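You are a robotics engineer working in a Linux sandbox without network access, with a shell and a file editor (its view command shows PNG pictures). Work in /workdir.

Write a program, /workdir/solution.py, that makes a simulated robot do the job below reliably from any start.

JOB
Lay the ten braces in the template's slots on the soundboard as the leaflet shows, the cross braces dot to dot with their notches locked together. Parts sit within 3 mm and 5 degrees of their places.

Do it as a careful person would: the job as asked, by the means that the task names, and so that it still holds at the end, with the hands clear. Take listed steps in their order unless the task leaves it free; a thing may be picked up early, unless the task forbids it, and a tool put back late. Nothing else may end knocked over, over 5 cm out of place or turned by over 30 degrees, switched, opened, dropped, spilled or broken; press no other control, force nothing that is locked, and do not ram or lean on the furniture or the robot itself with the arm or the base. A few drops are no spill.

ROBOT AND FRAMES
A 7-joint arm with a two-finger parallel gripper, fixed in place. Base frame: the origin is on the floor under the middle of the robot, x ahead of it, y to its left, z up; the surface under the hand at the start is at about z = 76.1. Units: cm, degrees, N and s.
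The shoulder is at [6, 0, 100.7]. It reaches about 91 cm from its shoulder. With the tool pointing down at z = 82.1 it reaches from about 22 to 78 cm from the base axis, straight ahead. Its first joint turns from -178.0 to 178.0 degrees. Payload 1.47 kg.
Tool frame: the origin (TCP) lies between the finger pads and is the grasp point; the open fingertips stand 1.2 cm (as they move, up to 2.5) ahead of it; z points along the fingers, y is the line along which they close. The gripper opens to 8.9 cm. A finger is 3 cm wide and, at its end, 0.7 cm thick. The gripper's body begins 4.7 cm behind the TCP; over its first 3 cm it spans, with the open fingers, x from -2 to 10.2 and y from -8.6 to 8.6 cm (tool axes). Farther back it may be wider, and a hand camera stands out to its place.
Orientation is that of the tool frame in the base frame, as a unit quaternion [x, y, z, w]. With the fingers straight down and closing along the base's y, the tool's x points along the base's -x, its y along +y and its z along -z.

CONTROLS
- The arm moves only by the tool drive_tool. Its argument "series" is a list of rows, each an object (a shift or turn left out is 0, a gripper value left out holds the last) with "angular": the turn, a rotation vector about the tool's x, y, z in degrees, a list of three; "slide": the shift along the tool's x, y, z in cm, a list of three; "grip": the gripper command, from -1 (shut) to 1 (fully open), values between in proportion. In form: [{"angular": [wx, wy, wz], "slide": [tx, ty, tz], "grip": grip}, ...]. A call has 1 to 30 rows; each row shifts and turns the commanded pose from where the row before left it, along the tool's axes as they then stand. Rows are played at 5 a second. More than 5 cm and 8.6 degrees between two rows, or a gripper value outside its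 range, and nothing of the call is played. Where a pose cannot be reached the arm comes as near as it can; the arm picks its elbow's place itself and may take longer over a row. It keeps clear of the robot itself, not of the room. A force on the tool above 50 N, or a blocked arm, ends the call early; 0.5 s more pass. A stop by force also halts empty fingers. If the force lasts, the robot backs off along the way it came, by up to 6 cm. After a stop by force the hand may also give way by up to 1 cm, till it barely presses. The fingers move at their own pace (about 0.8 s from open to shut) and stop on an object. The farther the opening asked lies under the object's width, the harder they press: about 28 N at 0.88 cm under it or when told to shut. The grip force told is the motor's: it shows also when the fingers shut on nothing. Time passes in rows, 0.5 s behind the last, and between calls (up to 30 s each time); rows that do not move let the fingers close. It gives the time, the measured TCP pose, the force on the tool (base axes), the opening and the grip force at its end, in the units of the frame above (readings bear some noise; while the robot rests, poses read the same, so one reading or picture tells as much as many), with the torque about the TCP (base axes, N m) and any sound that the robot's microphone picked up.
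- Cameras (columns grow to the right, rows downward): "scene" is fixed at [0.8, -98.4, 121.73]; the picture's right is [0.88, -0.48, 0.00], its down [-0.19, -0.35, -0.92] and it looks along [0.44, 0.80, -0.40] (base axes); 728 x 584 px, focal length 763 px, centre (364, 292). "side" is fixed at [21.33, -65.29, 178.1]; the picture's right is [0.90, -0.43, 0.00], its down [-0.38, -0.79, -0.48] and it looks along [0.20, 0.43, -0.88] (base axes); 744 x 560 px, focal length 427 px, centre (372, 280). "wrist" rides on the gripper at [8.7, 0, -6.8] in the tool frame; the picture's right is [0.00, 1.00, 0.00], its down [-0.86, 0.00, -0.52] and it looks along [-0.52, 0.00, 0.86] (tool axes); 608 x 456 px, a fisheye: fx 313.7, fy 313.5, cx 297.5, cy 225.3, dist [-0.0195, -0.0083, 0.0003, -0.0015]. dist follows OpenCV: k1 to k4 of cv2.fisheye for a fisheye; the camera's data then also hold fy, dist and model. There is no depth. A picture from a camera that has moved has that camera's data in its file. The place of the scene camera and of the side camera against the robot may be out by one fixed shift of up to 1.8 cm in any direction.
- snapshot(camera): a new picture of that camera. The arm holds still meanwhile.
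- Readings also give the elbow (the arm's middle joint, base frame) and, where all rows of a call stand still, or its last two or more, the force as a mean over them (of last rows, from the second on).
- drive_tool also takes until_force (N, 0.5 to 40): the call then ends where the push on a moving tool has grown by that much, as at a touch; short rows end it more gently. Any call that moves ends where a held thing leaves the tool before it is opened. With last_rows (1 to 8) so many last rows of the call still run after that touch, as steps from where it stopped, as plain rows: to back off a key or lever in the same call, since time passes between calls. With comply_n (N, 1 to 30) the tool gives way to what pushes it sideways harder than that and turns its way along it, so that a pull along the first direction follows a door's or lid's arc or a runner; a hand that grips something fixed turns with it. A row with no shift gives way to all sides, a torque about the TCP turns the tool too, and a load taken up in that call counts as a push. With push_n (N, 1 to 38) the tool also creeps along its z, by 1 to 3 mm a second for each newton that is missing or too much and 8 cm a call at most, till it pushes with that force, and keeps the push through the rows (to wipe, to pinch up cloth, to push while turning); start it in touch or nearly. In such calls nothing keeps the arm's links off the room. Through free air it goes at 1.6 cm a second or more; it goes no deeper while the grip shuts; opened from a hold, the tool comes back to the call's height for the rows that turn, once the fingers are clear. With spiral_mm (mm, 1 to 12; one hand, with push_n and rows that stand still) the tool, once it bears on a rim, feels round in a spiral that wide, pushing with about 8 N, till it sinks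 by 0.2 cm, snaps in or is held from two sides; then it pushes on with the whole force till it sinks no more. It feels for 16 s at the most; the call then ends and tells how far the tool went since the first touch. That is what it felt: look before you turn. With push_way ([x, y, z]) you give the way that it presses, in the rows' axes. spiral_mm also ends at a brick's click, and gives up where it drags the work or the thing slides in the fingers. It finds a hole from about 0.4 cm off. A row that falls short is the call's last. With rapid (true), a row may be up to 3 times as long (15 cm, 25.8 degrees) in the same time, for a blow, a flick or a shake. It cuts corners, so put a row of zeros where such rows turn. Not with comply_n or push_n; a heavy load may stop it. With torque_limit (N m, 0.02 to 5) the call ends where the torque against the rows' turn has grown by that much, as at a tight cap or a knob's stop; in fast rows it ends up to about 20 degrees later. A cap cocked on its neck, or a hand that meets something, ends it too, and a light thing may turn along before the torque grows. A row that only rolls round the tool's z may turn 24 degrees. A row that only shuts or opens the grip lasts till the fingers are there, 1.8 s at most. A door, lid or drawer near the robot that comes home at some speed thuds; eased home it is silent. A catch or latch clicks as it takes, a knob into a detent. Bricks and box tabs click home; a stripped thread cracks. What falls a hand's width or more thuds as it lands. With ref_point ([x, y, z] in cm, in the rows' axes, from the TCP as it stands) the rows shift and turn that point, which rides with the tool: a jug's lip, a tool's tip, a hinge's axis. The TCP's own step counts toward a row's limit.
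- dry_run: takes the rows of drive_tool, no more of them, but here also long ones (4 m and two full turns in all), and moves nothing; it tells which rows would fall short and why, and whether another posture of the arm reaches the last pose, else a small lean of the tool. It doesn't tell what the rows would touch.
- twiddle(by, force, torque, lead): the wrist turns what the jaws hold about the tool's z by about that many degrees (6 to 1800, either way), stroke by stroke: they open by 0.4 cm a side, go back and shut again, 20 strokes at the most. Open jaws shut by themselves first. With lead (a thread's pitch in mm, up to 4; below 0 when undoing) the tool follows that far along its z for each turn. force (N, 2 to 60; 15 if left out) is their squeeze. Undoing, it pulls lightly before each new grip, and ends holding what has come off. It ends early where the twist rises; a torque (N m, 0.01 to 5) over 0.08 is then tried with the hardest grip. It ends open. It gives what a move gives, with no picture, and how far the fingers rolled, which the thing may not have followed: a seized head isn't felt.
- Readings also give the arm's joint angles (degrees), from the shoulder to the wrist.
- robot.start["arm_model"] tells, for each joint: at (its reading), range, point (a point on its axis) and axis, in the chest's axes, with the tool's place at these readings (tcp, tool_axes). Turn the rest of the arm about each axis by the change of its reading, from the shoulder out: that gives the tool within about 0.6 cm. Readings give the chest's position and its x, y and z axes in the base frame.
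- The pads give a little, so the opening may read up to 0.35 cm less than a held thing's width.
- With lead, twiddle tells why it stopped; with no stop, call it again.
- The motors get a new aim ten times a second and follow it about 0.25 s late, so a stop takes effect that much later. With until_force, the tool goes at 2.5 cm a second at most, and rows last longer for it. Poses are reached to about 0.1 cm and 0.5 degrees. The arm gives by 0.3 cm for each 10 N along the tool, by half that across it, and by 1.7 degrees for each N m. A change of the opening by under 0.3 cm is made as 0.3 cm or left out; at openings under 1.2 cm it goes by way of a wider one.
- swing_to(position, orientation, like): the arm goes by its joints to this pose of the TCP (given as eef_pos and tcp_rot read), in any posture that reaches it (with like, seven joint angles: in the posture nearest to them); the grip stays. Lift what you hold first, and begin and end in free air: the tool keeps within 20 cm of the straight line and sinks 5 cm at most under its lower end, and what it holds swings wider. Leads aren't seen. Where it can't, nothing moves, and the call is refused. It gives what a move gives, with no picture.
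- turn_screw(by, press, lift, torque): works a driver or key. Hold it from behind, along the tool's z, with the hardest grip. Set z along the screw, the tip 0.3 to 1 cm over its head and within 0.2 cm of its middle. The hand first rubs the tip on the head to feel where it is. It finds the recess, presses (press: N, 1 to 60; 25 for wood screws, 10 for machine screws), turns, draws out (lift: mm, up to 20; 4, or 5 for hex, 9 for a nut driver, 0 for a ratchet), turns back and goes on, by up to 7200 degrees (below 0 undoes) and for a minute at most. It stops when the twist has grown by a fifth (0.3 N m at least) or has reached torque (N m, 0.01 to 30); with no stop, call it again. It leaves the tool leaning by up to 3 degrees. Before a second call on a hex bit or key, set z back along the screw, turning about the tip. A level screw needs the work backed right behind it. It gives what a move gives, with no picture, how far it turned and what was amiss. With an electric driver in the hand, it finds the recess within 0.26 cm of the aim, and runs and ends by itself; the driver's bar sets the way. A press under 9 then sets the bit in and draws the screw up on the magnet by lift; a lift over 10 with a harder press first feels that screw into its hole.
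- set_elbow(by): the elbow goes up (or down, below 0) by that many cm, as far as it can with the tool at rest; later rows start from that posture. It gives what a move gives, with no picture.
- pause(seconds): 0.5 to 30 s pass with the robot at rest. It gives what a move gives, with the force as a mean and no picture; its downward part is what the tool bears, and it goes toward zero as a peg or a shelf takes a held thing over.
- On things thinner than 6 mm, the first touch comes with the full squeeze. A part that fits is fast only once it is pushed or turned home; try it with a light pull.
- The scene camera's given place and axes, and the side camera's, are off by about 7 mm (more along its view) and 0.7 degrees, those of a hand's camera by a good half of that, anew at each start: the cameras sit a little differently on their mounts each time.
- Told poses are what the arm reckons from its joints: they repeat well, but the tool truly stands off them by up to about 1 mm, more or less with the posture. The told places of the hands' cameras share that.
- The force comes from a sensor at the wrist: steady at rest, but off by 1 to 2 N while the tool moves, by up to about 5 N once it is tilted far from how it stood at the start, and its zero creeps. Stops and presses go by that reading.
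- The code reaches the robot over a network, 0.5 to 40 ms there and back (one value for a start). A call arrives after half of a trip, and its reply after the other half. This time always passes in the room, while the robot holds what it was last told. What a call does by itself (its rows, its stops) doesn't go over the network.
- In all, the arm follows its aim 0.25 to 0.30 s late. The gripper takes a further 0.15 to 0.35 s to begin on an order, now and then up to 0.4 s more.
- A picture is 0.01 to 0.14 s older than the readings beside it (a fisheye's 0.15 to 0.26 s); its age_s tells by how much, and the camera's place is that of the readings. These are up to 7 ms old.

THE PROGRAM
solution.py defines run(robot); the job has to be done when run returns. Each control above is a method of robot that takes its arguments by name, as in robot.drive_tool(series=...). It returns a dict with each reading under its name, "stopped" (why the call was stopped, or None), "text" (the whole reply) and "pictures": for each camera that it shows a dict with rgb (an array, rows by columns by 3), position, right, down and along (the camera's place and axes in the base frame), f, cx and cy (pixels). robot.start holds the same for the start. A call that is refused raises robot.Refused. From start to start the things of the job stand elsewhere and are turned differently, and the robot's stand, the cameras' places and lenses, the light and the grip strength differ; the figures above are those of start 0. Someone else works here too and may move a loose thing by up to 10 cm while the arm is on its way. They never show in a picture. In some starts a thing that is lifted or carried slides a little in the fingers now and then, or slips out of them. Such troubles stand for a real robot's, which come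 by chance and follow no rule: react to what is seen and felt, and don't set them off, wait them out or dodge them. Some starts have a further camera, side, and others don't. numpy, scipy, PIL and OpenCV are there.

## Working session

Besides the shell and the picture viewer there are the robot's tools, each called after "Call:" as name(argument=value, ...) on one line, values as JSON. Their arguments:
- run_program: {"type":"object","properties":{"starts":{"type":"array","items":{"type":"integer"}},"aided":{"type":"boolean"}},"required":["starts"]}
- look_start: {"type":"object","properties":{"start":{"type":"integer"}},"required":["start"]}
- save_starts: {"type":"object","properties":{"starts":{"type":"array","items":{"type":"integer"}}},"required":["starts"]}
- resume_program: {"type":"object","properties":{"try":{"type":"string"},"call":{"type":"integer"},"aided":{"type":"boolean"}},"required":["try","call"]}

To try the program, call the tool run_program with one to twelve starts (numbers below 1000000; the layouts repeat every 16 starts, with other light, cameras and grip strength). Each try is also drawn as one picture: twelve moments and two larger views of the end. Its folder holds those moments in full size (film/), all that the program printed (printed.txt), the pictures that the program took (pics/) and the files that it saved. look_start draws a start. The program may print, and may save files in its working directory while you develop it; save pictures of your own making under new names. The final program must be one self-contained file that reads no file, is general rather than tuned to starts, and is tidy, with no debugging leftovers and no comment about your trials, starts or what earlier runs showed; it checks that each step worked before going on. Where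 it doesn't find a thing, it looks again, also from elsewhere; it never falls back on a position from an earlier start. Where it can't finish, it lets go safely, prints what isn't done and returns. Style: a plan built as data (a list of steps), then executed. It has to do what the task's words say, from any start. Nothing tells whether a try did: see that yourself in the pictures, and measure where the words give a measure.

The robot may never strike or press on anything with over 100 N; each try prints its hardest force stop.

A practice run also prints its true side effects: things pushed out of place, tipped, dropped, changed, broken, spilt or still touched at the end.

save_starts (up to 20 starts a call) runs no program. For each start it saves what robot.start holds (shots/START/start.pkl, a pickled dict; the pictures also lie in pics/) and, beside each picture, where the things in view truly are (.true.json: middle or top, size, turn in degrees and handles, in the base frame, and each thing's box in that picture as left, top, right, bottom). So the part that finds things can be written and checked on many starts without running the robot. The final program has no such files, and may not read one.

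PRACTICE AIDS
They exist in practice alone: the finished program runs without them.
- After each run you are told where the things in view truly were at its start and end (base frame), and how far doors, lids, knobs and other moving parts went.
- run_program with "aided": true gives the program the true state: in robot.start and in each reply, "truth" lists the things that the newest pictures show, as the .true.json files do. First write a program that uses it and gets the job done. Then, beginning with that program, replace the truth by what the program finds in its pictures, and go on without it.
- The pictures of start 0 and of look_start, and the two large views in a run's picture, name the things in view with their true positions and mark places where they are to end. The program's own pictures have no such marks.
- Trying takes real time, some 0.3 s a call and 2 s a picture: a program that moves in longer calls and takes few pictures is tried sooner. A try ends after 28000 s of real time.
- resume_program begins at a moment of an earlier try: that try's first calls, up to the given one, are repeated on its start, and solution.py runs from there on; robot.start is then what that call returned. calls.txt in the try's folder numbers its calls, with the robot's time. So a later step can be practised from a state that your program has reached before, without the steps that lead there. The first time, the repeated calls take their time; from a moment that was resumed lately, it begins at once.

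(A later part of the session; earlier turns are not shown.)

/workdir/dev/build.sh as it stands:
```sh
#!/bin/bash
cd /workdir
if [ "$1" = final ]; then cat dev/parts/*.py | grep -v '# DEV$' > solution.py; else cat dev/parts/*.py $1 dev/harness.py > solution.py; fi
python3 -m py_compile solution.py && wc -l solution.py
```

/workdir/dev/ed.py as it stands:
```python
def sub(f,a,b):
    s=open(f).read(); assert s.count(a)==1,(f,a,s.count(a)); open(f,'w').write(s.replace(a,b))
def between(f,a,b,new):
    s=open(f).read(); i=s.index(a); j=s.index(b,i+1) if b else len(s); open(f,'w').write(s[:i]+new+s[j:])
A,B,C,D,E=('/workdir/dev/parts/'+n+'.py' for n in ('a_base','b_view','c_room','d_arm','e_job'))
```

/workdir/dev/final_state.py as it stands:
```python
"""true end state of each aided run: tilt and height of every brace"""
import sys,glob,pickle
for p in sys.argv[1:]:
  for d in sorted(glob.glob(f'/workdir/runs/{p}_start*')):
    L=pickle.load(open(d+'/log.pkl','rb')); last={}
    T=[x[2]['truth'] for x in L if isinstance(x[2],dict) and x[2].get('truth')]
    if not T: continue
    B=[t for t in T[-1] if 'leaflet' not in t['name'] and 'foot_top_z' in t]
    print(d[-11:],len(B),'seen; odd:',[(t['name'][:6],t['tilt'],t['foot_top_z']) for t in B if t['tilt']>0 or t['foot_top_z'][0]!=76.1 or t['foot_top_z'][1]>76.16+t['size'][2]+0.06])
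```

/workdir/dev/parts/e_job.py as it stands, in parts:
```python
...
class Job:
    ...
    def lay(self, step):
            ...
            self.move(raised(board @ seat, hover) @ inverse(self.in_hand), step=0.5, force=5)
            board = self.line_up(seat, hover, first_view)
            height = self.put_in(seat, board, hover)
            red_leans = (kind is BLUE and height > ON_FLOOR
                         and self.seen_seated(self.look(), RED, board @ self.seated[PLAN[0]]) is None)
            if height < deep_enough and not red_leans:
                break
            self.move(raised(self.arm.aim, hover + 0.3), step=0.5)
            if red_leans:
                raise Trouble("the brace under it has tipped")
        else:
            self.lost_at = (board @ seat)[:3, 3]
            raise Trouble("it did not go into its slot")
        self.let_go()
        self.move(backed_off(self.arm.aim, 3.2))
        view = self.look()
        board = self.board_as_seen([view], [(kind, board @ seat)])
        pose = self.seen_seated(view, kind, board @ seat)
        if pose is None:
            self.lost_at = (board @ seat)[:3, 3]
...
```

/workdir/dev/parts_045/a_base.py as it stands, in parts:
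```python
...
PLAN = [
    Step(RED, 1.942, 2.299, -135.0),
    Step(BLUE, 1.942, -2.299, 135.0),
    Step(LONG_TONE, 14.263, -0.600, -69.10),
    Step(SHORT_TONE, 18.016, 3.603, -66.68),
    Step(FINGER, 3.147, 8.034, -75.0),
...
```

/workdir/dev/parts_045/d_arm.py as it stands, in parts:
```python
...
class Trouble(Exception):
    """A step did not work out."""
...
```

Call:
run_program(starts=[48,49,50,51,53,57], aided=true)

```text
start 48: the program ran to its end; ended at 500 s after 281 calls; force stops 0; side effects: none; picture: runs/046_start48/film.png
truly, at the start (base frame, cm): red-dotted cross brace middle [46.1, 29.1, 74.8], turned -7.0 degrees; blue-dotted cross brace middle [37.8, 22.1, 74.8], turned 10.0 degrees; long tone bar middle [45.5, 45.5, 74.7], turned 54.0 degrees; short tone bar middle [57.5, -46.6, 74.7], turned -170.0 degrees; wide transverse brace middle [35.1, -35.6, 74.8], turned -7.0 degrees; narrow transverse brace middle [70.9, -33.5, 74.7], turned 26.0 degrees; finger brace middle [40.3, -56.9, 74.7], turned 50.0 degrees; finger brace middle [25.9, -41.3, 74.7], turned 145.0 degrees; finger brace middle [39.9, -50.9, 74.7], turned 95.0 degrees; finger brace middle [30.3, -30.3, 74.7], turned -36.0 degrees
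truly, at the end (base frame, cm): red-dotted cross brace middle [39.1, -4.2, 76.9], turned -45.0 degrees; blue-dotted cross brace middle [43.7, -4.2, 76.9], turned -135.0 degrees; long tone bar middle [45.5, 45.5, 74.7], turned 54.0 degrees; short tone bar middle [57.5, -46.6, 74.7], turned -170.0 degrees; wide transverse brace middle [35.1, -35.6, 74.8], turned -7.0 degrees; narrow transverse brace middle [70.9, -33.5, 74.7], turned 26.0 degrees; finger brace middle [40.3, -56.9, 74.7], turned 50.0 degrees; finger brace middle [25.9, -41.3, 74.7], turned 145.0 degrees; finger brace middle [39.9, -50.9, 74.7], turned 95.0 degrees; finger brace middle [30.3, -30.3, 74.7], turned -36.0 degrees; leaflet middle [75.8, 1.8, 87.3], turned -77.0 degrees
The blue-dotted cross brace: the brace under it has tipped.
The red-dotted cross brace does not sit well in its slot.
All ten braces sit in their slots.

start 49: the program ran to its end; ended at 423 s after 235 calls; force stops 0; side effects: none; picture: runs/046_start49/film.png
truly, at the start (base frame, cm): red-dotted cross brace middle [12.0, 51.3, 74.8], turned 40.0 degrees; blue-dotted cross brace middle [17.6, 64.5, 74.8], turned 48.0 degrees; long tone bar middle [6.1, 71.6, 74.7], turned -51.0 degrees; short tone bar middle [74.6, 0.1, 74.7], turned -159.0 degrees; wide transverse brace middle [67.6, 23.9, 74.8], turned 54.0 degrees; narrow transverse brace middle [53.2, 0.0, 74.7], turned -13.0 degrees; finger brace middle [78.7, 22.2, 74.7], turned 8.0 degrees; finger brace middle [28.8, 21.5, 74.7], turned 31.0 degrees; finger brace middle [50.8, 10.7, 74.7], turned -155.0 degrees; finger brace middle [34.0, 14.6, 74.7], turned -51.0 degrees
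truly, at the end (base frame, cm): red-dotted cross brace middle [34.2, 35.4, 76.9], turned 0.0 degrees; blue-dotted cross brace middle [37.5, 38.7, 76.9], turned -90.0 degrees; long tone bar middle [6.1, 71.6, 74.7], turned -51.0 degrees; short tone bar middle [74.6, 0.1, 74.7], turned -159.0 degrees; wide transverse brace middle [67.6, 23.9, 74.8], turned 54.0 degrees; narrow transverse brace middle [53.2, 0.0, 74.7], turned -13.0 degrees; finger brace middle [78.7, 22.2, 74.7], turned 8.0 degrees; finger brace middle [28.8, 21.5, 74.7], turned 31.0 degrees; finger brace middle [50.8, 10.7, 74.7], turned -155.0 degrees; finger brace middle [34.0, 14.6, 74.7], turned -51.0 degrees; leaflet middle [60.1, 61.1, 87.3], turned -30.0 degrees
The blue-dotted cross brace: the brace under it has tipped.
The red-dotted cross brace does not sit well in its slot.
All ten braces sit in their slots.

start 50: the program ran to its end; ended at 471 s after 258 calls; force stops 1, the hardest at 50 N; side effects: none; picture: runs/046_start50/film.png
truly, at the start (base frame, cm): red-dotted cross brace middle [50.6, 24.1, 74.8], turned -171.0 degrees; blue-dotted cross brace middle [52.1, 17.7, 74.8], turned -175.0 degrees; long tone bar middle [52.2, 38.8, 74.7], turned 135.0 degrees; short tone bar middle [34.0, -53.6, 74.7], turned 50.0 degrees; wide transverse brace middle [60.4, -40.0, 74.8], turned 157.0 degrees; narrow transverse brace middle [30.4, -41.5, 74.7], turned 154.0 degrees; finger brace middle [46.9, -37.1, 74.7], turned 56.0 degrees; finger brace middle [44.9, -46.4, 74.7], turned -56.0 degrees; finger brace middle [46.4, -62.6, 74.7], turned 165.0 degrees; finger brace middle [52.5, -55.2, 74.7], turned -3.0 degrees; leaflet middle [75.3, -8.7, 87.3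], turned -90.0 degrees
truly, at the end (base frame, cm): red-dotted cross brace middle [39.2, -9.2, 76.9], turned -45.0 degrees; blue-dotted cross brace middle [43.8, -9.2, 76.9], turned -135.0 degrees; long tone bar middle [52.2, 38.8, 74.7], turned 135.0 degrees; short tone bar middle [34.0, -53.6, 74.7], turned 50.0 degrees; wide transverse brace middle [60.4, -40.0, 74.8], turned 157.0 degrees; narrow transverse brace middle [30.4, -41.5, 74.7], turned 154.0 degrees; finger brace middle [46.9, -37.1, 74.7], turned 56.0 degrees; finger brace middle [44.9, -46.4, 74.7], turned -56.0 degrees; finger brace middle [46.4, -62.6, 74.7], turned 165.0 degrees; finger brace middle [52.5, -55.2, 74.7], turned -3.0 degrees; leaflet middle [75.3, -8.7, 87.3], turned -90.0 degrees
The blue-dotted cross brace: the brace under it has tipped.
The red-dotted cross brace does not sit well in its slot.
All ten braces sit in their slots.

start 51: the program ran to its end; ended at 413 s after 229 calls; force stops 0; side effects: none; picture: runs/046_start51/film.png
truly, at the start (base frame, cm): red-dotted cross brace middle [49.1, 32.2, 74.8], turned -1.0 degrees; blue-dotted cross brace middle [53.4, 39.3, 74.8], turned 6.0 degrees; long tone bar middle [64.5, 52.6, 74.7], turned 96.0 degrees; short tone bar middle [44.4, -29.8, 74.7], turned -164.0 degrees; wide transverse brace middle [66.7, -29.5, 74.8], turned -147.0 degrees; narrow transverse brace middle [48.6, -39.9, 74.7], turned -7.0 degrees; finger brace middle [29.8, -3.0, 74.7], turned -31.0 degrees; finger brace middle [32.4, -21.3, 74.7], turned 107.0 degrees; finger brace middle [68.3, -42.4, 74.7], turned 124.0 degrees; finger brace middle [30.3, -43.4, 74.7], turned 87.0 degrees
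truly, at the end (base frame, cm): red-dotted cross brace middle [44.2, 5.8, 76.9], turned -45.0 degrees; blue-dotted cross brace middle [48.7, 5.8, 76.9], turned -135.0 degrees; long tone bar middle [64.5, 52.6, 74.7], turned 96.0 degrees; short tone bar middle [44.4, -29.8, 74.7], turned -164.0 degrees; wide transverse brace middle [66.7, -29.5, 74.8], turned -147.0 degrees; narrow transverse brace middle [48.6, -39.9, 74.7], turned -7.0 degrees; finger brace middle [29.8, -3.0, 74.7], turned -31.0 degrees; finger brace middle [32.4, -21.3, 74.7], turned 107.0 degrees; finger brace middle [68.3, -42.4, 74.7], turned 124.0 degrees; finger brace middle [30.3, -43.4, 74.7], turned 87.0 degrees; leaflet middle [80.3, 1.4, 87.3], turned -79.0 degrees
The blue-dotted cross brace: the brace under it has tipped.
The red-dotted cross brace does not sit well in its slot.
All ten braces sit in their slots.

start 53: the program ran to its end; ended at 411 s after 252 calls; force stops 0; side effects: none; picture: runs/046_start53/film.png
truly, at the start (base frame, cm): red-dotted cross brace middle [42.1, 18.2, 74.8], turned -172.0 degrees; blue-dotted cross brace middle [41.0, 24.1, 74.8], turned -3.0 degrees; long tone bar middle [54.3, 35.0, 74.7], turned -36.0 degrees; short tone bar middle [56.1, -57.4, 74.7], turned -120.0 degrees; wide transverse brace middle [49.5, -37.8, 74.8], turned 2.0 degrees; narrow transverse brace middle [66.9, -49.8, 74.7], turned 103.0 degrees; finger brace middle [37.6, -44.4, 74.7], turned -84.0 degrees; finger brace middle [28.2, -45.8, 74.7], turned -88.0 degrees; finger brace middle [41.4, -47.1, 74.7], turned 72.0 degrees; finger brace middle [25.2, -38.8, 74.7], turned 77.0 degrees; leaflet middle [76.8, -18.8, 87.3], turned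 -84.0 degrees
truly, at the end (base frame, cm): red-dotted cross brace middle [39.2, -9.2, 76.9], turned -45.0 degrees; blue-dotted cross brace middle [43.8, -9.2, 76.9], turned -135.0 degrees; long tone bar middle [54.3, 35.0, 74.7], turned -36.0 degrees; short tone bar middle [56.1, -57.4, 74.7], turned -120.0 degrees; wide transverse brace middle [49.5, -37.8, 74.8], turned 2.0 degrees; narrow transverse brace middle [66.9, -49.8, 74.7], turned 103.0 degrees; finger brace middle [37.6, -44.4, 74.7], turned -84.0 degrees; finger brace middle [28.2, -45.8, 74.7], turned -88.0 degrees; finger brace middle [41.4, -47.1, 74.7], turned 72.0 degrees; finger brace middle [25.2, -38.8, 74.7], turned 77.0 degrees; leaflet middle [76.8, -18.8, 87.3], turned -84.0 degrees
The blue-dotted cross brace: the brace under it has tipped.
The red-dotted cross brace does not sit well in its slot.
All ten braces sit in their slots.

start 57: the program ran to its end; ended at 498 s after 285 calls; force stops 0; side effects: none; picture: runs/046_start57/film.png
truly, at the start (base frame, cm): red-dotted cross brace middle [14.8, 59.3, 74.8], turned -134.0 degrees; blue-dotted cross brace middle [15.8, 68.1, 74.8], turned 40.0 degrees; long tone bar middle [4.6, 71.4, 74.7], turned -127.0 degrees; short tone bar middle [62.7, 2.1, 74.7], turned 41.0 degrees; wide transverse brace middle [62.0, 8.2, 74.8], turned 46.0 degrees; narrow transverse brace middle [71.1, 38.2, 74.7], turned 53.0 degrees; finger brace middle [61.3, 18.3, 74.7], turned -23.0 degrees; finger brace middle [32.9, 15.2, 74.7], turned 139.0 degrees; finger brace middle [53.7, 13.5, 74.7], turned 41.0 degrees; finger brace middle [72.8, 3.9, 74.7], turned 35.0 degrees
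truly, at the end (base frame, cm): red-dotted cross brace middle [34.2, 35.4, 76.9], turned 0.0 degrees; blue-dotted cross brace middle [37.4, 38.6, 76.9], turned -90.0 degrees; long tone bar middle [4.6, 71.4, 74.7], turned -127.0 degrees; short tone bar middle [62.7, 2.1, 74.7], turned 41.0 degrees; wide transverse brace middle [62.0, 8.2, 74.8], turned 46.0 degrees; narrow transverse brace middle [71.1, 38.2, 74.7], turned 53.0 degrees; finger brace middle [61.3, 18.3, 74.7], turned -23.0 degrees; finger brace middle [32.9, 15.2, 74.7], turned 139.0 degrees; finger brace middle [53.7, 13.5, 74.7], turned 41.0 degrees; finger brace middle [72.8, 3.9, 74.7], turned 35.0 degrees; leaflet middle [56.1, 65.6, 87.3], turned -37.0 degrees
The blue-dotted cross brace: the brace under it has tipped.
The red-dotted cross brace does not sit well in its slot.
All ten braces sit in their slots.
```

```bash
cd /workdir; python3 dev/final_state.py 046 | cut -c1-200; for d in runs/046_start*; do echo $d; sed -n '/TIPPED/,$p' $d/trace.txt | grep "TIPPED\|TROUBLE\|closed\|seated\|=====\|50 N\|verify\|END\|thud" | sed 's/  */ /g; s/-dotted cross brace//' | awk '{ if ($2=="closed") print $1,$2,$3,$4; else print }' | cut -c1-110 | tr '\n' ';' | fold -w 4000; echo; done
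```

```text
046_start48 10 seen; odd: [('long t', 0, [74.0, 75.4]), ('short ', 0, [74.0, 75.4]), ('wide t', 0, [74.0, 75.7]), ('narrow', 0, [74.0, 75.5]), ('finger', 0, [74.0, 75.3]), ('finger', 0, [74.0, 75.3]),
046_start49 10 seen; odd: [('long t', 0, [74.0, 75.4]), ('short ', 0, [74.0, 75.4]), ('wide t', 0, [74.0, 75.7]), ('narrow', 0, [74.0, 75.5]), ('finger', 0, [74.0, 75.3]), ('finger', 0, [74.0, 75.3]),
046_start50 10 seen; odd: [('long t', 0, [74.0, 75.4]), ('short ', 0, [74.0, 75.4]), ('wide t', 0, [74.0, 75.7]), ('narrow', 0, [74.0, 75.5]), ('finger', 0, [74.0, 75.3]), ('finger', 0, [74.0, 75.3]),
046_start51 10 seen; odd: [('long t', 0, [74.0, 75.4]), ('short ', 0, [74.0, 75.4]), ('wide t', 0, [74.0, 75.7]), ('narrow', 0, [74.0, 75.5]), ('finger', 0, [74.0, 75.3]), ('finger', 0, [74.0, 75.3]),
046_start53 10 seen; odd: [('long t', 0, [74.0, 75.4]), ('short ', 0, [74.0, 75.4]), ('wide t', 0, [74.0, 75.7]), ('narrow', 0, [74.0, 75.5]), ('finger', 0, [74.0, 75.3]), ('finger', 0, [74.0, 75.3]),
046_start57 10 seen; odd: [('long t', 0, [74.0, 75.4]), ('short ', 0, [74.0, 75.4]), ('wide t', 0, [74.0, 75.7]), ('narrow', 0, [74.0, 75.5]), ('finger', 0, [74.0, 75.3]), ('finger', 0, [74.0, 75.3]),
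runs/046_start48
[49|13] TIPPED 1 38;[49|13] ===== blue 85.9;[58|15] closed None 0.79;[77|19] seated red [ 0.234 -0.055 0.018 -31.537 0.092 0.12 ] {dot:0.25 front:0.20 side:0.98};[78|19] TROUBLE Trouble('the brace under it has tipped') ;[99|23] verify red [ 0.014 -0.079 0.25 -7.457 -0.089 0.012] 476 0.76;[99|23] ===== red 203.2;[117|26] closed None 1.27;[127|26] closed None 1.25;[139|26] closed None 1.27;[151|26] closed None 1.15;[163|26] closed None 1.27;[175|26] closed None 1.25;[187|26] closed None 0.79;[210|29] closed None 0.79;[228|31] closed None 0.79;[242|35] seated red [-0.074 0.019 0.008 0.153 0. 0.038] {back:1.00 dot:1.00 side:1.00};[242|35] ===== blue 438.1;[253|37] closed None 0.79;[268|41] seated blue [ 0.011 -0.025 0.018 -0.112 0. -0.026] {back:1.00 dot:1.00 side:0.99};[281|45] verify red [-0.074 -0.019 0.071 -0.285 0.055 -0.015] 476 1.0;[281|45] verify blue [ 0.031 -0.05 0.096 -0.567 0.048 -0.048] 599 1.0;[281|45] END real 596 cpu 25;
runs/046_start49
[57|15] TIPPED -1 39;[57|15] ===== blue 92.9;[66|17] closed None 0.81;[86|22] seated red [ 0.293 0.384 0.007 31.629 0.001 0.114] {back:0.00 dot:0.12 front:0.00 side:0.50};[87|22] TROUBLE Trouble('the brace under it has tipped') ;[109|26] verify red [ 0.138 0.149 0.716 20.547 -0.696 0.188] 476 0.6;[109|26] ===== red 222.7;[126|29] closed None 1.41;[137|29] closed None 0.81;[159|32] closed None 0.81;[177|34] closed None 0.81;[195|40] seated red [0.018 0.035 0.026 0.806 0. 0.03 ] {back:1.00 dot:1.00 side:1.00};[195|40] ===== blue 354.5;[206|42] closed None 0.81;[222|46] seated blue [-0.059 0.016 0.028 1.272 0. -0.129] {back:1.00 dot:1.00 side:0.98};[235|50] verify red [ 0.002 0.009 0.15 -0.391 0.015 0.049] 476 1.0;[235|50] verify blue [-0.061 -0.002 0.143 0.669 0.022 -0.095] 500 1.0;[235|50] END real 530 cpu 26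;
runs/046_start50
[55|15] TIPPED 1 39;[55|15] ===== blue 101.3;[64|17] closed None 0.8;[82|21] seated red [-0.161 0.319 -0.005 -9.892 0. -0.02 ] {dot:0.12 front:0.00 side:0.95};[83|21] TROUBLE Trouble('the brace under it has tipped') ;[105|25] verify red [ 0.081 -0.278 0.374 -10.172 0.299 -0.022] 476 0.71;[105|25] ===== red 234.6;[123|28] STOPPED drive_tool stopped in row 1: the force on the tool passed its limit at 50 N (the readings are;[123|28] closed None 0.0;[143|31] closed None 1.6;[162|33] closed None 1.63;[194|37] closed None 0.8;[214|44] seated red [-0.024 0.005 0.02 -0.703 0. -0.155] {back:1.00 dot:1.00 side:1.00};[214|44] ===== blue 401.1;[227|47] closed None 0.8;[245|52] seated blue [-0.024 0.007 0.024 0.079 0. -0.085] {back:1.00 dot:1.00 side:0.99};[258|56] verify red [-0.04 0.01 0.11 -0.3 0.003 -0.153] 476 1.0;[258|56] verify blue [-0.013 -0.012 0.124 0.005 -0.02 -0.039] 599 1.0;[258|56] END real 603 cpu 28;
runs/046_start51
[55|13] TIPPED -1 39;[55|13] ===== blue 96.6;[64|15] closed None 0.8;[82|19] seated red [ 0.262 0.337 0.009 32.384 0. 0.118] {back:0.00 dot:0.12 front:0.40 side:0.50};[83|19] TROUBLE Trouble('the brace under it has tipped') ;[104|23] verify red [-0.017 0.073 0.712 13.947 -0.061 -0.035] 468 0.54;[104|23] ===== red 224.3;[121|26] closed None 1.4;[132|26] closed None 0.8;[154|29] closed None 0.8;[172|31] closed None 0.8;[186|35] seated red [ 0.03 -0.013 0.026 -0.052 0. 0.036] {back:1.00 dot:1.00 side:1.00};[186|35] ===== blue 354.9;[195|37] closed None 0.8;[216|44] seated blue [-0.006 -0.038 0.026 0.579 0. -0.043] {back:1.00 dot:1.00 side:0.99};[229|48] verify red [-0.025 -0.043 0.14 -0.054 0.087 -0.027] 468 1.0;[229|48] verify blue [ 0.031 -0.03 0.143 0.596 0.067 0.031] 496 1.0;[229|48] END real 512 cpu 24;
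runs/046_start53
[55|14] TIPPED 1 40;[55|14] ===== blue 101.3;[64|16] closed None 0.8;[95|20] seated red [ -0.067 0.122 0.004 -15.618 0. 0.146] {back:0.20 dot:0.06 front:0.00 side:1.00};[96|20] TROUBLE Trouble('the brace under it has tipped') ;[117|24] verify red [ -0.087 -0.268 0.342 -11.009 0.281 -0.035] 476 0.72;[117|24] ===== red 211.2;[135|27] closed None 1.2;[146|27] closed None 0.8;[169|30] closed None 0.8;[187|32] closed None 0.8;[208|39] seated red [-0.089 0.013 0.015 0.274 0. 0.12 ] {back:1.00 dot:1.00 side:1.00};[208|39] ===== blue 343.5;[217|41] closed None 0.8;[239|48] seated blue [-0.038 -0.016 0.018 0.182 0. -0.075] {back:1.00 dot:1.00 side:1.00};[252|52] verify red [-0.087 -0.008 0.061 -0.193 -0.029 0.123] 476 1.0;[252|52] verify blue [-0.019 -0.053 0.078 -0.021 0.087 -0.041] 599 1.0;[252|52] END real 522 cpu 26;
runs/046_start57
[51|13] TIPPED 1 38;[51|13] ===== blue 91.7;[60|15] closed None 0.81;[78|19] seated red [ -0.153 0.177 0.004 -16.643 0.001 0.219] {dot:0.06 front:0.00 side:1.00};[79|19] TROUBLE Trouble('the brace under it has tipped') ;[101|23] verify red [-0.041 -0.252 0.182 -6.177 0.707 -0.049] 476 0.56;[101|23] ===== red 219.8;[118|26] closed None 0.0;[137|29] closed None 1.48;[148|29] closed None 0.81;[209|45] closed None 0.81;[227|47] closed None 0.81;[247|54] seated red [-0.028 0.005 0.011 0.132 0. -0.256] {back:1.00 dot:1.00 side:1.00};[247|54] ===== blue 432.7;[256|56] closed None 0.81;[272|60] seated blue [-0.056 -0.004 0.023 1.015 0. -0.088] {back:1.00 dot:1.00 side:0.99};[285|64] verify red [-0.01 -0. 0.089 -0.218 0.039 -0.198] 476 1.0;[285|64] verify blue [-0.005 -0.036 0.09 0.062 0.005 -0.1 ] 498 1.0;[285|64] END real 639 cpu 36;
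```

```bash
cd /workdir; python3 - <<'E'
exec(open('/workdir/dev/ed.py').read())
sub(E,'''            if red_leans:
                raise Trouble("the brace under it has tipped")
''','''            if red_leans:
                self.lost_at = (self.board @ self.seated.pop(PLAN[0]))[:3, 3]
                raise Trouble("the brace under it has tipped")
''')
E
dev/build.sh
```

```text
1852 solution.py
```

Call:
run_program(starts=[60,61,62,63,64,65,66,67,68,69,70,71], aided=true)

```text
start 60: the program ran to its end; ended at 642 s after 385 calls; force stops 0; side effects: none; picture: runs/047_start60/film.png
truly, at the start (base frame, cm): red-dotted cross brace middle [45.6, 47.3, 74.8], turned -166.0 degrees; blue-dotted cross brace middle [48.2, 28.0, 74.8], turned 4.0 degrees; long tone bar middle [54.1, 23.3, 74.7], turned -2.0 degrees; short tone bar middle [63.7, -43.7, 74.7], turned 6.0 degrees; wide transverse brace middle [48.6, -33.6, 74.8], turned -7.0 degrees; narrow transverse brace middle [58.8, -56.1, 74.7], turned -90.0 degrees; finger brace middle [41.9, -43.6, 74.7], turned -164.0 degrees; finger brace middle [29.9, -13.2, 74.7], turned 115.0 degrees; finger brace middle [36.1, -51.7, 74.7], turned -178.0 degrees; finger brace middle [53.1, -43.0, 74.7], turned -77.0 degrees
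truly, at the end (base frame, cm): red-dotted cross brace middle [44.2, -4.2, 76.9], turned -45.0 degrees; blue-dotted cross brace middle [48.8, -4.2, 76.9], turned -135.0 degrees; long tone bar middle [47.0, 8.1, 76.8], turned 21.0 degrees; short tone bar middle [42.9, 11.8, 76.8], turned 23.0 degrees; wide transverse brace middle [46.4, -20.2, 76.9], turned 0.0 degrees; narrow transverse brace middle [46.5, -24.5, 76.8], turned 0.0 degrees; finger brace middle [54.5, -3.1, 76.8], turned 165.0 degrees; finger brace middle [38.5, -3.0, 76.8], turned -165.0 degrees; finger brace middle [57.6, 0.1, 76.8], turned 165.0 degrees; finger brace middle [35.5, 0.0, 76.8], turned 15.0 degrees; leaflet middle [83.5, -5.4, 87.3], turned -71.0 degrees
The red-dotted cross brace: it slipped out of the fingers.
The narrow transverse brace: it slipped out of the fingers.
All ten braces sit in their slots.

start 61: the program ran to its end; ended at 441 s after 306 calls; force stops 0; side effects: none; picture: runs/047_start61/film.png
truly, at the start (base frame, cm): red-dotted cross brace middle [22.8, 57.9, 74.8], turned 49.0 degrees; blue-dotted cross brace middle [17.0, 60.0, 74.8], turned 47.0 degrees; long tone bar middle [7.7, 65.5, 74.7], turned -173.0 degrees; short tone bar middle [74.7, -2.8, 74.7], turned -146.0 degrees; wide transverse brace middle [65.6, 13.8, 74.8], turned -85.0 degrees; narrow transverse brace middle [78.9, 7.3, 74.7], turned -134.0 degrees; finger brace middle [65.5, -6.8, 74.7], turned -42.0 degrees; finger brace middle [42.5, 4.5, 74.7], turned 136.0 degrees; finger brace middle [30.7, 18.7, 74.7], turned 145.0 degrees; finger brace middle [59.5, 1.2, 74.7], turned 156.0 degrees
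truly, at the end (base frame, cm): red-dotted cross brace middle [37.7, 31.9, 76.9], turned 0.0 degrees; blue-dotted cross brace middle [41.0, 35.2, 76.9], turned -90.0 degrees; long tone bar middle [31.1, 42.6, 76.8], turned -114.0 degrees; short tone bar middle [25.4, 42.2, 76.8], turned -112.0 degrees; wide transverse brace middle [50.7, 22.1, 76.9], turned -135.0 degrees; narrow transverse brace middle [53.6, 19.1, 76.8], turned -135.0 degrees; finger brace middle [44.2, 44.3, 76.8], turned 30.0 degrees; finger brace middle [28.5, 28.6, 76.8], turned -120.0 degrees; finger brace middle [32.8, 28.7, 76.8], turned -120.0 degrees; finger brace middle [44.3, 40.0, 76.8], turned -150.0 degrees; leaflet middle [65.9, 59.4, 87.3], turned -34.0 degrees
All ten braces sit in their slots.

start 62: the program ran to its end; ended at 396 s after 280 calls; force stops 0; side effects: none; picture: runs/047_start62/film.png
truly, at the start (base frame, cm): red-dotted cross brace middle [42.9, 36.8, 74.8], turned 1.0 degrees; blue-dotted cross brace middle [44.7, 55.9, 74.8], turned 26.0 degrees; long tone bar middle [42.0, 43.7, 74.7], turned -21.0 degrees; short tone bar middle [55.2, -33.1, 74.7], turned -33.0 degrees; wide transverse brace middle [66.7, -16.8, 74.8], turned -86.0 degrees; narrow transverse brace middle [41.3, -39.7, 74.7], turned -70.0 degrees; finger brace middle [31.4, -18.4, 74.7], turned 135.0 degrees; finger brace middle [38.6, -25.5, 74.7], turned 91.0 degrees; finger brace middle [29.4, -4.7, 74.7], turned -44.0 degrees; finger brace middle [34.4, -34.0, 74.7], turned 116.0 degrees
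truly, at the end (base frame, cm): red-dotted cross brace middle [44.1, 5.8, 76.9], turned -45.0 degrees; blue-dotted cross brace middle [48.8, 5.8, 76.9], turned -135.0 degrees; long tone bar middle [47.1, 18.1, 76.8], turned 21.0 degrees; short tone bar middle [42.8, 21.8, 76.8], turned 23.0 degrees; wide transverse brace middle [46.5, -10.3, 76.9], turned 0.0 degrees; narrow transverse brace middle [46.4, -14.5, 76.8], turned 0.0 degrees; finger brace middle [35.5, 10.0, 76.8], turned -165.0 degrees; finger brace middle [54.6, 7.0, 76.8], turned 165.0 degrees; finger brace middle [38.5, 6.9, 76.8], turned 15.0 degrees; finger brace middle [57.7, 10.0, 76.8], turned 165.0 degrees; leaflet middle [77.1, 16.6, 87.3], turned -87.0 degrees
All ten braces sit in their slots.

start 63: the program ran to its end; ended at 489 s after 308 calls; force stops 0; side effects: none; picture: runs/047_start63/film.png
truly, at the start (base frame, cm): red-dotted cross brace middle [36.9, 23.7, 74.8], turned 177.0 degrees; blue-dotted cross brace middle [44.2, 33.4, 74.8], turned 1.0 degrees; long tone bar middle [58.7, 40.4, 74.7], turned 6.0 degrees; short tone bar middle [44.8, -52.0, 74.7], turned -46.0 degrees; wide transverse brace middle [48.0, -31.3, 74.8], turned 9.0 degrees; narrow transverse brace middle [57.0, -55.1, 74.7], turned -80.0 degrees; finger brace middle [71.2, -37.9, 74.7], turned -140.0 degrees; finger brace middle [31.1, -52.0, 74.7], turned 62.0 degrees; finger brace middle [53.7, -39.3, 74.7], turned 72.0 degrees; finger brace middle [25.1, -25.1, 74.7], turned -14.0 degrees; leaflet middle [75.4, -9.5, 87.3], turned -105.0 degrees
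truly, at the end (base frame, cm): red-dotted cross brace middle [39.2, -4.3, 76.9], turned -45.0 degrees; blue-dotted cross brace middle [43.8, -4.2, 76.9], turned -135.0 degrees; long tone bar middle [42.0, 8.1, 76.8], turned 21.0 degrees; short tone bar middle [37.9, 11.8, 76.8], turned 23.0 degrees; wide transverse brace middle [41.5, -20.2, 76.9], turned 0.0 degrees; narrow transverse brace middle [41.6, -24.4, 76.8], turned 180.0 degrees; finger brace middle [52.6, 0.0, 76.8], turned -15.0 degrees; finger brace middle [49.6, -3.1, 76.8], turned 165.0 degrees; finger brace middle [30.4, 0.0, 76.8], turned 15.0 degrees; finger brace middle [33.5, -3.0, 76.8], turned 15.0 degrees; leaflet middle [75.4, -9.5, 87.3], turned -105.0 degrees
All ten braces sit in their slots.

start 64: the program ran to its end; ended at 497 s after 310 calls; force stops 0; side effects: none; picture: runs/047_start64/film.png
truly, at the start (base frame, cm): red-dotted cross brace middle [46.1, 29.1, 74.8], turned -7.0 degrees; blue-dotted cross brace middle [37.8, 22.1, 74.8], turned 10.0 degrees; long tone bar middle [45.5, 45.5, 74.7], turned 54.0 degrees; short tone bar middle [57.5, -46.6, 74.7], turned -170.0 degrees; wide transverse brace middle [35.1, -35.6, 74.8], turned -7.0 degrees; narrow transverse brace middle [70.9, -33.5, 74.7], turned 26.0 degrees; finger brace middle [40.3, -56.9, 74.7], turned 50.0 degrees; finger brace middle [25.9, -41.3, 74.7], turned 145.0 degrees; finger brace middle [39.9, -50.9, 74.7], turned 95.0 degrees; finger brace middle [30.3, -30.3, 74.7], turned -36.0 degrees; leaflet middle [75.8, 1.8, 87.3], turned -77.0 degrees
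truly, at the end (base frame, cm): red-dotted cross brace middle [39.2, -4.2, 76.9], turned -45.0 degrees; blue-dotted cross brace middle [43.8, -4.2, 76.9], turned -135.0 degrees; long tone bar middle [42.1, 8.1, 76.8], turned 21.0 degrees; short tone bar middle [38.0, 11.9, 76.8], turned -157.0 degrees; wide transverse brace middle [41.5, -20.2, 76.9], turned 0.0 degrees; narrow transverse brace middle [41.4, -24.4, 76.8], turned 0.0 degrees; finger brace middle [52.6, 0.0, 76.8], turned -15.0 degrees; finger brace middle [30.3, 0.0, 76.8], turned 15.0 degrees; finger brace middle [49.6, -3.1, 76.8], turned 165.0 degrees; finger brace middle [33.5, -3.0, 76.8], turned 15.0 degrees; leaflet middle [75.8, 1.8, 87.3], turned -77.0 degrees
All ten braces sit in their slots.

start 65: the program ran to its end; ended at 419 s after 285 calls; force stops 0; side effects: none; picture: runs/047_start65/film.png
truly, at the start (base frame, cm): red-dotted cross brace middle [12.0, 51.3, 74.8], turned 40.0 degrees; blue-dotted cross brace middle [17.6, 64.5, 74.8], turned 48.0 degrees; long tone bar middle [6.1, 71.6, 74.7], turned -51.0 degrees; short tone bar middle [74.6, 0.1, 74.7], turned -159.0 degrees; wide transverse brace middle [67.6, 23.9, 74.8], turned 54.0 degrees; narrow transverse brace middle [53.2, 0.0, 74.7], turned -13.0 degrees; finger brace middle [78.7, 22.2, 74.7], turned 8.0 degrees; finger brace middle [28.8, 21.5, 74.7], turned 31.0 degrees; finger brace middle [50.8, 10.7, 74.7], turned -155.0 degrees; finger brace middle [34.0, 14.6, 74.7], turned -51.0 degrees
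truly, at the end (base frame, cm): red-dotted cross brace middle [34.2, 35.3, 76.9], turned 0.0 degrees; blue-dotted cross brace middle [37.4, 38.6, 76.9], turned -90.0 degrees; long tone bar middle [27.5, 46.1, 76.8], turned 66.0 degrees; short tone bar middle [21.9, 45.8, 76.8], turned -112.0 degrees; wide transverse brace middle [47.1, 25.6, 76.9], turned 45.0 degrees; narrow transverse brace middle [50.2, 22.7, 76.8], turned 45.0 degrees; finger brace middle [40.7, 47.8, 76.8], turned 30.0 degrees; finger brace middle [29.3, 32.2, 76.8], turned 60.0 degrees; finger brace middle [40.7, 43.5, 76.8], turned -150.0 degrees; finger brace middle [25.1, 32.2, 76.8], turned 60.0 degrees; leaflet middle [60.1, 61.1, 87.3], turned -30.0 degrees
All ten braces sit in their slots.

start 66: the program ran to its end; ended at 509 s after 292 calls; force stops 0; side effects: none; picture: runs/047_start66/film.png
truly, at the start (base frame, cm): red-dotted cross brace middle [50.6, 24.1, 74.8], turned -171.0 degrees; blue-dotted cross brace middle [52.1, 17.7, 74.8], turned -175.0 degrees; long tone bar middle [52.2, 38.8, 74.7], turned 135.0 degrees; short tone bar middle [34.0, -53.6, 74.7], turned 50.0 degrees; wide transverse brace middle [60.4, -40.0, 74.8], turned 157.0 degrees; narrow transverse brace middle [30.4, -41.5, 74.7], turned 154.0 degrees; finger brace middle [46.9, -37.1, 74.7], turned 56.0 degrees; finger brace middle [44.9, -46.4, 74.7], turned -56.0 degrees; finger brace middle [46.4, -62.6, 74.7], turned 165.0 degrees; finger brace middle [52.5, -55.2, 74.7], turned -3.0 degrees
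truly, at the end (base frame, cm): red-dotted cross brace middle [39.1, -9.2, 76.9], turned -45.0 degrees; blue-dotted cross brace middle [43.7, -9.2, 76.9], turned -135.0 degrees; long tone bar middle [42.1, 3.1, 76.8], turned -159.0 degrees; short tone bar middle [37.8, 6.8, 76.8], turned -157.0 degrees; wide transverse brace middle [41.6, -25.2, 76.9], turned 180.0 degrees; narrow transverse brace middle [41.4, -29.5, 76.8], turned -180.0 degrees; finger brace middle [33.5, -8.0, 76.8], turned -165.0 degrees; finger brace middle [30.3, -5.0, 76.8], turned -165.0 degrees; finger brace middle [52.5, -5.0, 76.8], turned 165.0 degrees; finger brace middle [49.6, -8.0, 76.8], turned -15.0 degrees; leaflet middle [75.3, -8.7, 87.3], turned -90.0 degrees
All ten braces sit in their slots.

start 67: the program ran to its end; ended at 1214 s after 770 calls; force stops 0; side effects: none; picture: runs/047_start67/film.png
truly, at the start (base frame, cm): red-dotted cross brace middle [49.1, 32.2, 74.8], turned -1.0 degrees; blue-dotted cross brace middle [53.4, 39.3, 74.8], turned 6.0 degrees; long tone bar middle [64.5, 52.6, 74.7], turned 96.0 degrees; short tone bar middle [44.4, -29.8, 74.7], turned -164.0 degrees; wide transverse brace middle [66.7, -29.5, 74.8], turned -147.0 degrees; narrow transverse brace middle [48.6, -39.9, 74.7], turned -7.0 degrees; finger brace middle [29.8, -3.0, 74.7], turned -31.0 degrees; finger brace middle [32.4, -21.3, 74.7], turned 107.0 degrees; finger brace middle [68.3, -42.4, 74.7], turned 124.0 degrees; finger brace middle [30.3, -43.4, 74.7], turned 87.0 degrees
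truly, at the end (base frame, cm): red-dotted cross brace middle [44.2, 5.8, 76.9], turned -45.0 degrees; blue-dotted cross brace middle [48.8, 5.8, 76.9], turned -135.0 degrees; long tone bar middle [69.2, 51.4, 74.3], turned 120.0 degrees; short tone bar middle [44.4, -29.8, 74.7], turned -164.0 degrees; wide transverse brace middle [66.7, -29.5, 74.8], turned -147.0 degrees; narrow transverse brace middle [48.6, -39.9, 74.7], turned -7.0 degrees; finger brace middle [29.8, -3.0, 74.7], turned -31.0 degrees; finger brace middle [32.4, -21.3, 74.7], turned 107.0 degrees; finger brace middle [68.3, -42.4, 74.7], turned 124.0 degrees; finger brace middle [30.3, -43.4, 74.7], turned 87.0 degrees; leaflet middle [80.3, 1.4, 87.3], turned -79.0 degrees
The long tone bar: it slipped out of the fingers.
The long tone bar: it was not found, or could not be taken.
The long tone bar: the hand cannot get at it.
The long tone bar: it was not found, or could not be taken.
The long tone bar: the hand cannot get at it.
The long tone bar: the hand cannot get at it.
The long tone bar: the hand cannot get at it.
The long tone bar: the hand cannot get at it.
The long tone bar: it was not found, or could not be taken.
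Stopping: the long tone bar could not be laid.
Not laid: long tone bar, short tone bar, finger brace, finger brace, finger brace, finger brace, wide transverse brace, narrow transverse brace.

start 68: the program ran to its end; ended at 455 s after 281 calls; force stops 0; side effects: none; picture: runs/047_start68/film.png
truly, at the start (base frame, cm): red-dotted cross brace middle [24.0, 50.3, 74.8], turned 45.0 degrees; blue-dotted cross brace middle [19.1, 51.8, 74.8], turned 45.0 degrees; long tone bar middle [19.3, 70.9, 74.7], turned -79.0 degrees; short tone bar middle [83.2, 13.4, 74.7], turned -153.0 degrees; wide transverse brace middle [65.4, 10.8, 74.8], turned 40.0 degrees; narrow transverse brace middle [59.8, -3.3, 74.7], turned -51.0 degrees; finger brace middle [36.0, 14.5, 74.7], turned -80.0 degrees; finger brace middle [56.9, -7.6, 74.7], turned 159.0 degrees; finger brace middle [41.6, 6.6, 74.7], turned 153.0 degrees; finger brace middle [82.6, 3.6, 74.7], turned -55.0 degrees
truly, at the end (base frame, cm): red-dotted cross brace middle [41.3, 28.3, 76.9], turned 0.0 degrees; blue-dotted cross brace middle [44.5, 31.5, 76.9], turned -90.0 degrees; long tone bar middle [34.6, 39.0, 76.8], turned -114.0 degrees; short tone bar middle [29.0, 38.7, 76.8], turned -111.0 degrees; wide transverse brace middle [54.2, 18.6, 76.9], turned 45.0 degrees; narrow transverse brace middle [57.2, 15.6, 76.8], turned 45.0 degrees; finger brace middle [36.4, 25.1, 76.8], turned -120.0 degrees; finger brace middle [47.8, 36.5, 76.8], turned -150.0 degrees; finger brace middle [32.2, 25.2, 76.8], turned -120.0 degrees; finger brace middle [47.8, 40.7, 76.8], turned 30.0 degrees; leaflet middle [66.9, 45.2, 87.3], turned -48.0 degrees
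All ten braces sit in their slots.

start 69: the program ran to its end; ended at 478 s after 298 calls; force stops 0; side effects: none; picture: runs/047_start69/film.png
truly, at the start (base frame, cm): red-dotted cross brace middle [42.1, 18.2, 74.8], turned -172.0 degrees; blue-dotted cross brace middle [41.0, 24.1, 74.8], turned -3.0 degrees; long tone bar middle [54.3, 35.0, 74.7], turned -36.0 degrees; short tone bar middle [56.1, -57.4, 74.7], turned -120.0 degrees; wide transverse brace middle [49.5, -37.8, 74.8], turned 2.0 degrees; narrow transverse brace middle [66.9, -49.8, 74.7], turned 103.0 degrees; finger brace middle [37.6, -44.4, 74.7], turned -84.0 degrees; finger brace middle [28.2, -45.8, 74.7], turned -88.0 degrees; finger brace middle [41.4, -47.1, 74.7], turned 72.0 degrees; finger brace middle [25.2, -38.8, 74.7], turned 77.0 degrees; leaflet middle [76.8, -18.8, 87.3], turned -84.0 degrees
truly, at the end (base frame, cm): red-dotted cross brace middle [39.2, -9.2, 76.9], turned -45.0 degrees; blue-dotted cross brace middle [43.8, -9.2, 76.9], turned -135.0 degrees; long tone bar middle [42.1, 3.1, 76.8], turned 21.0 degrees; short tone bar middle [37.8, 6.8, 76.8], turned 23.0 degrees; wide transverse brace middle [41.5, -25.2, 76.9], turned 0.0 degrees; narrow transverse brace middle [41.4, -29.4, 76.8], turned 180.0 degrees; finger brace middle [30.3, -5.0, 76.8], turned -165.0 degrees; finger brace middle [49.6, -8.0, 76.8], turned -15.0 degrees; finger brace middle [52.7, -5.0, 76.8], turned 165.0 degrees; finger brace middle [33.6, -8.0, 76.8], turned -165.0 degrees; leaflet middle [76.8, -18.8, 87.3], turned -84.0 degrees
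All ten braces sit in their slots.

start 70: the program ran to its end; ended at 423 s after 284 calls; force stops 0; side effects: none; picture: runs/047_start70/film.png
truly, at the start (base frame, cm): red-dotted cross brace middle [21.6, 62.7, 74.8], turned 40.0 degrees; blue-dotted cross brace middle [16.6, 67.0, 74.8], turned -133.0 degrees; long tone bar middle [4.9, 73.1, 74.7], turned -72.0 degrees; short tone bar middle [76.1, -2.0, 74.7], turned -159.0 degrees; wide transverse brace middle [78.0, 32.3, 74.8], turned -128.0 degrees; narrow transverse brace middle [69.9, 14.5, 74.7], turned 41.0 degrees; finger brace middle [31.0, 24.3, 74.7], turned -72.0 degrees; finger brace middle [56.5, 16.4, 74.7], turned -153.0 degrees; finger brace middle [53.3, 2.8, 74.7], turned -59.0 degrees; finger brace middle [67.0, 29.5, 74.7], turned -123.0 degrees
truly, at the end (base frame, cm): red-dotted cross brace middle [37.8, 38.9, 76.9], turned 0.0 degrees; blue-dotted cross brace middle [41.0, 42.2, 76.9], turned -90.0 degrees; long tone bar middle [31.1, 49.7, 76.8], turned -114.0 degrees; short tone bar middle [25.4, 49.3, 76.8], turned -111.0 degrees; wide transverse brace middle [50.7, 29.2, 76.9], turned 45.0 degrees; narrow transverse brace middle [53.7, 26.2, 76.8], turned 45.0 degrees; finger brace middle [32.9, 35.8, 76.8], turned -120.0 degrees; finger brace middle [28.6, 35.7, 76.8], turned -120.0 degrees; finger brace middle [44.3, 51.4, 76.8], turned 30.0 degrees; finger brace middle [44.3, 47.1, 76.8], turned -150.0 degrees; leaflet middle [68.5, 62.6, 87.3], turned -41.0 degrees
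All ten braces sit in their slots.

start 71: the program ran to its end; ended at 649 s after 395 calls; force stops 0; side effects: none; picture: runs/047_start71/film.png
truly, at the start (base frame, cm): red-dotted cross brace middle [40.5, 35.0, 74.8], turned 0.0 degrees; blue-dotted cross brace middle [42.6, 31.8, 74.8], turned 178.0 degrees; long tone bar middle [40.9, 44.4, 74.7], turned 170.0 degrees; short tone bar middle [64.0, -36.8, 74.7], turned -128.0 degrees; wide transverse brace middle [37.9, -46.3, 74.8], turned -172.0 degrees; narrow transverse brace middle [38.1, -25.8, 74.7], turned -4.0 degrees; finger brace middle [29.1, -31.9, 74.7], turned -78.0 degrees; finger brace middle [50.2, -28.8, 74.7], turned -132.0 degrees; finger brace middle [47.1, -21.8, 74.7], turned 9.0 degrees; finger brace middle [26.8, -23.8, 74.7], turned 31.0 degrees; leaflet middle [71.1, 16.0, 87.3], turned -86.0 degrees
truly, at the end (base frame, cm): red-dotted cross brace middle [39.2, 5.7, 76.9], turned -45.0 degrees; blue-dotted cross brace middle [43.8, 5.7, 76.9], turned -135.0 degrees; long tone bar middle [42.0, 18.1, 76.8], turned -159.0 degrees; short tone bar middle [37.9, 21.9, 76.8], turned -157.0 degrees; wide transverse brace middle [41.4, -10.2, 76.9], turned -180.0 degrees; narrow transverse brace middle [41.5, -14.4, 76.8], turned 0.0 degrees; finger brace middle [52.6, 10.0, 76.8], turned -15.0 degrees; finger brace middle [49.6, 7.0, 76.8], turned 165.0 degrees; finger brace middle [33.4, 7.0, 76.8], turned 15.0 degrees; finger brace middle [30.5, 10.1, 76.8], turned 15.0 degrees; leaflet middle [71.1, 16.0, 87.3], turned -86.0 degrees
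The long tone bar: it slipped out of the fingers.
All ten braces sit in their slots.
```

```bash
cd /workdir && ls && wc -l dev/parts/* && python3 dev/final_state.py 047; ls runs/047_start67; cat runs/047_start67/printed.txt
```

```text
__pycache__
dev
pics
runs
shots
solution.py
start0
  179 dev/parts/a_base.py
  272 dev/parts/b_view.py
  369 dev/parts/c_room.py
  160 dev/parts/d_arm.py
  837 dev/parts/e_job.py
 1817 total
047_start60 10 seen; odd: []
047_start61 10 seen; odd: []
047_start62 10 seen; odd: []
047_start63 10 seen; odd: []
047_start64 10 seen; odd: []
047_start65 10 seen; odd: []
047_start66 10 seen; odd: []
047_start67 10 seen; odd: [('long t', 90, [74.0, 74.6]), ('short ', 0, [74.0, 75.4]), ('wide t', 0, [74.0, 75.7]), ('narrow', 0, [74.0, 75.5]), ('finger', 0, [74.0, 75.3]), ('finger', 0, [74.0, 75.3]), ('finger', 0, [74.0, 75.3]), ('finger', 0, [74.0, 75.3])]
047_start68 10 seen; odd: []
047_start69 10 seen; odd: []
047_start70 10 seen; odd: []
047_start71 10 seen; odd: []
calls.txt
film
film.png
log.pkl
pics
printed.txt
solution.py
trace.txt
The long tone bar: it slipped out of the fingers.
The long tone bar: it was not found, or could not be taken.
The long tone bar: the hand cannot get at it.
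The long tone bar: it was not found, or could not be taken.
The long tone bar: the hand cannot get at it.
The long tone bar: the hand cannot get at it.
The long tone bar: the hand cannot get at it.
The long tone bar: the hand cannot get at it.
The long tone bar: it was not found, or could not be taken.
Stopping: the long tone bar could not be laid.
Not laid: long tone bar, short tone bar, finger brace, finger brace, finger brace, finger brace, wide transverse brace, narrow transverse brace.
```

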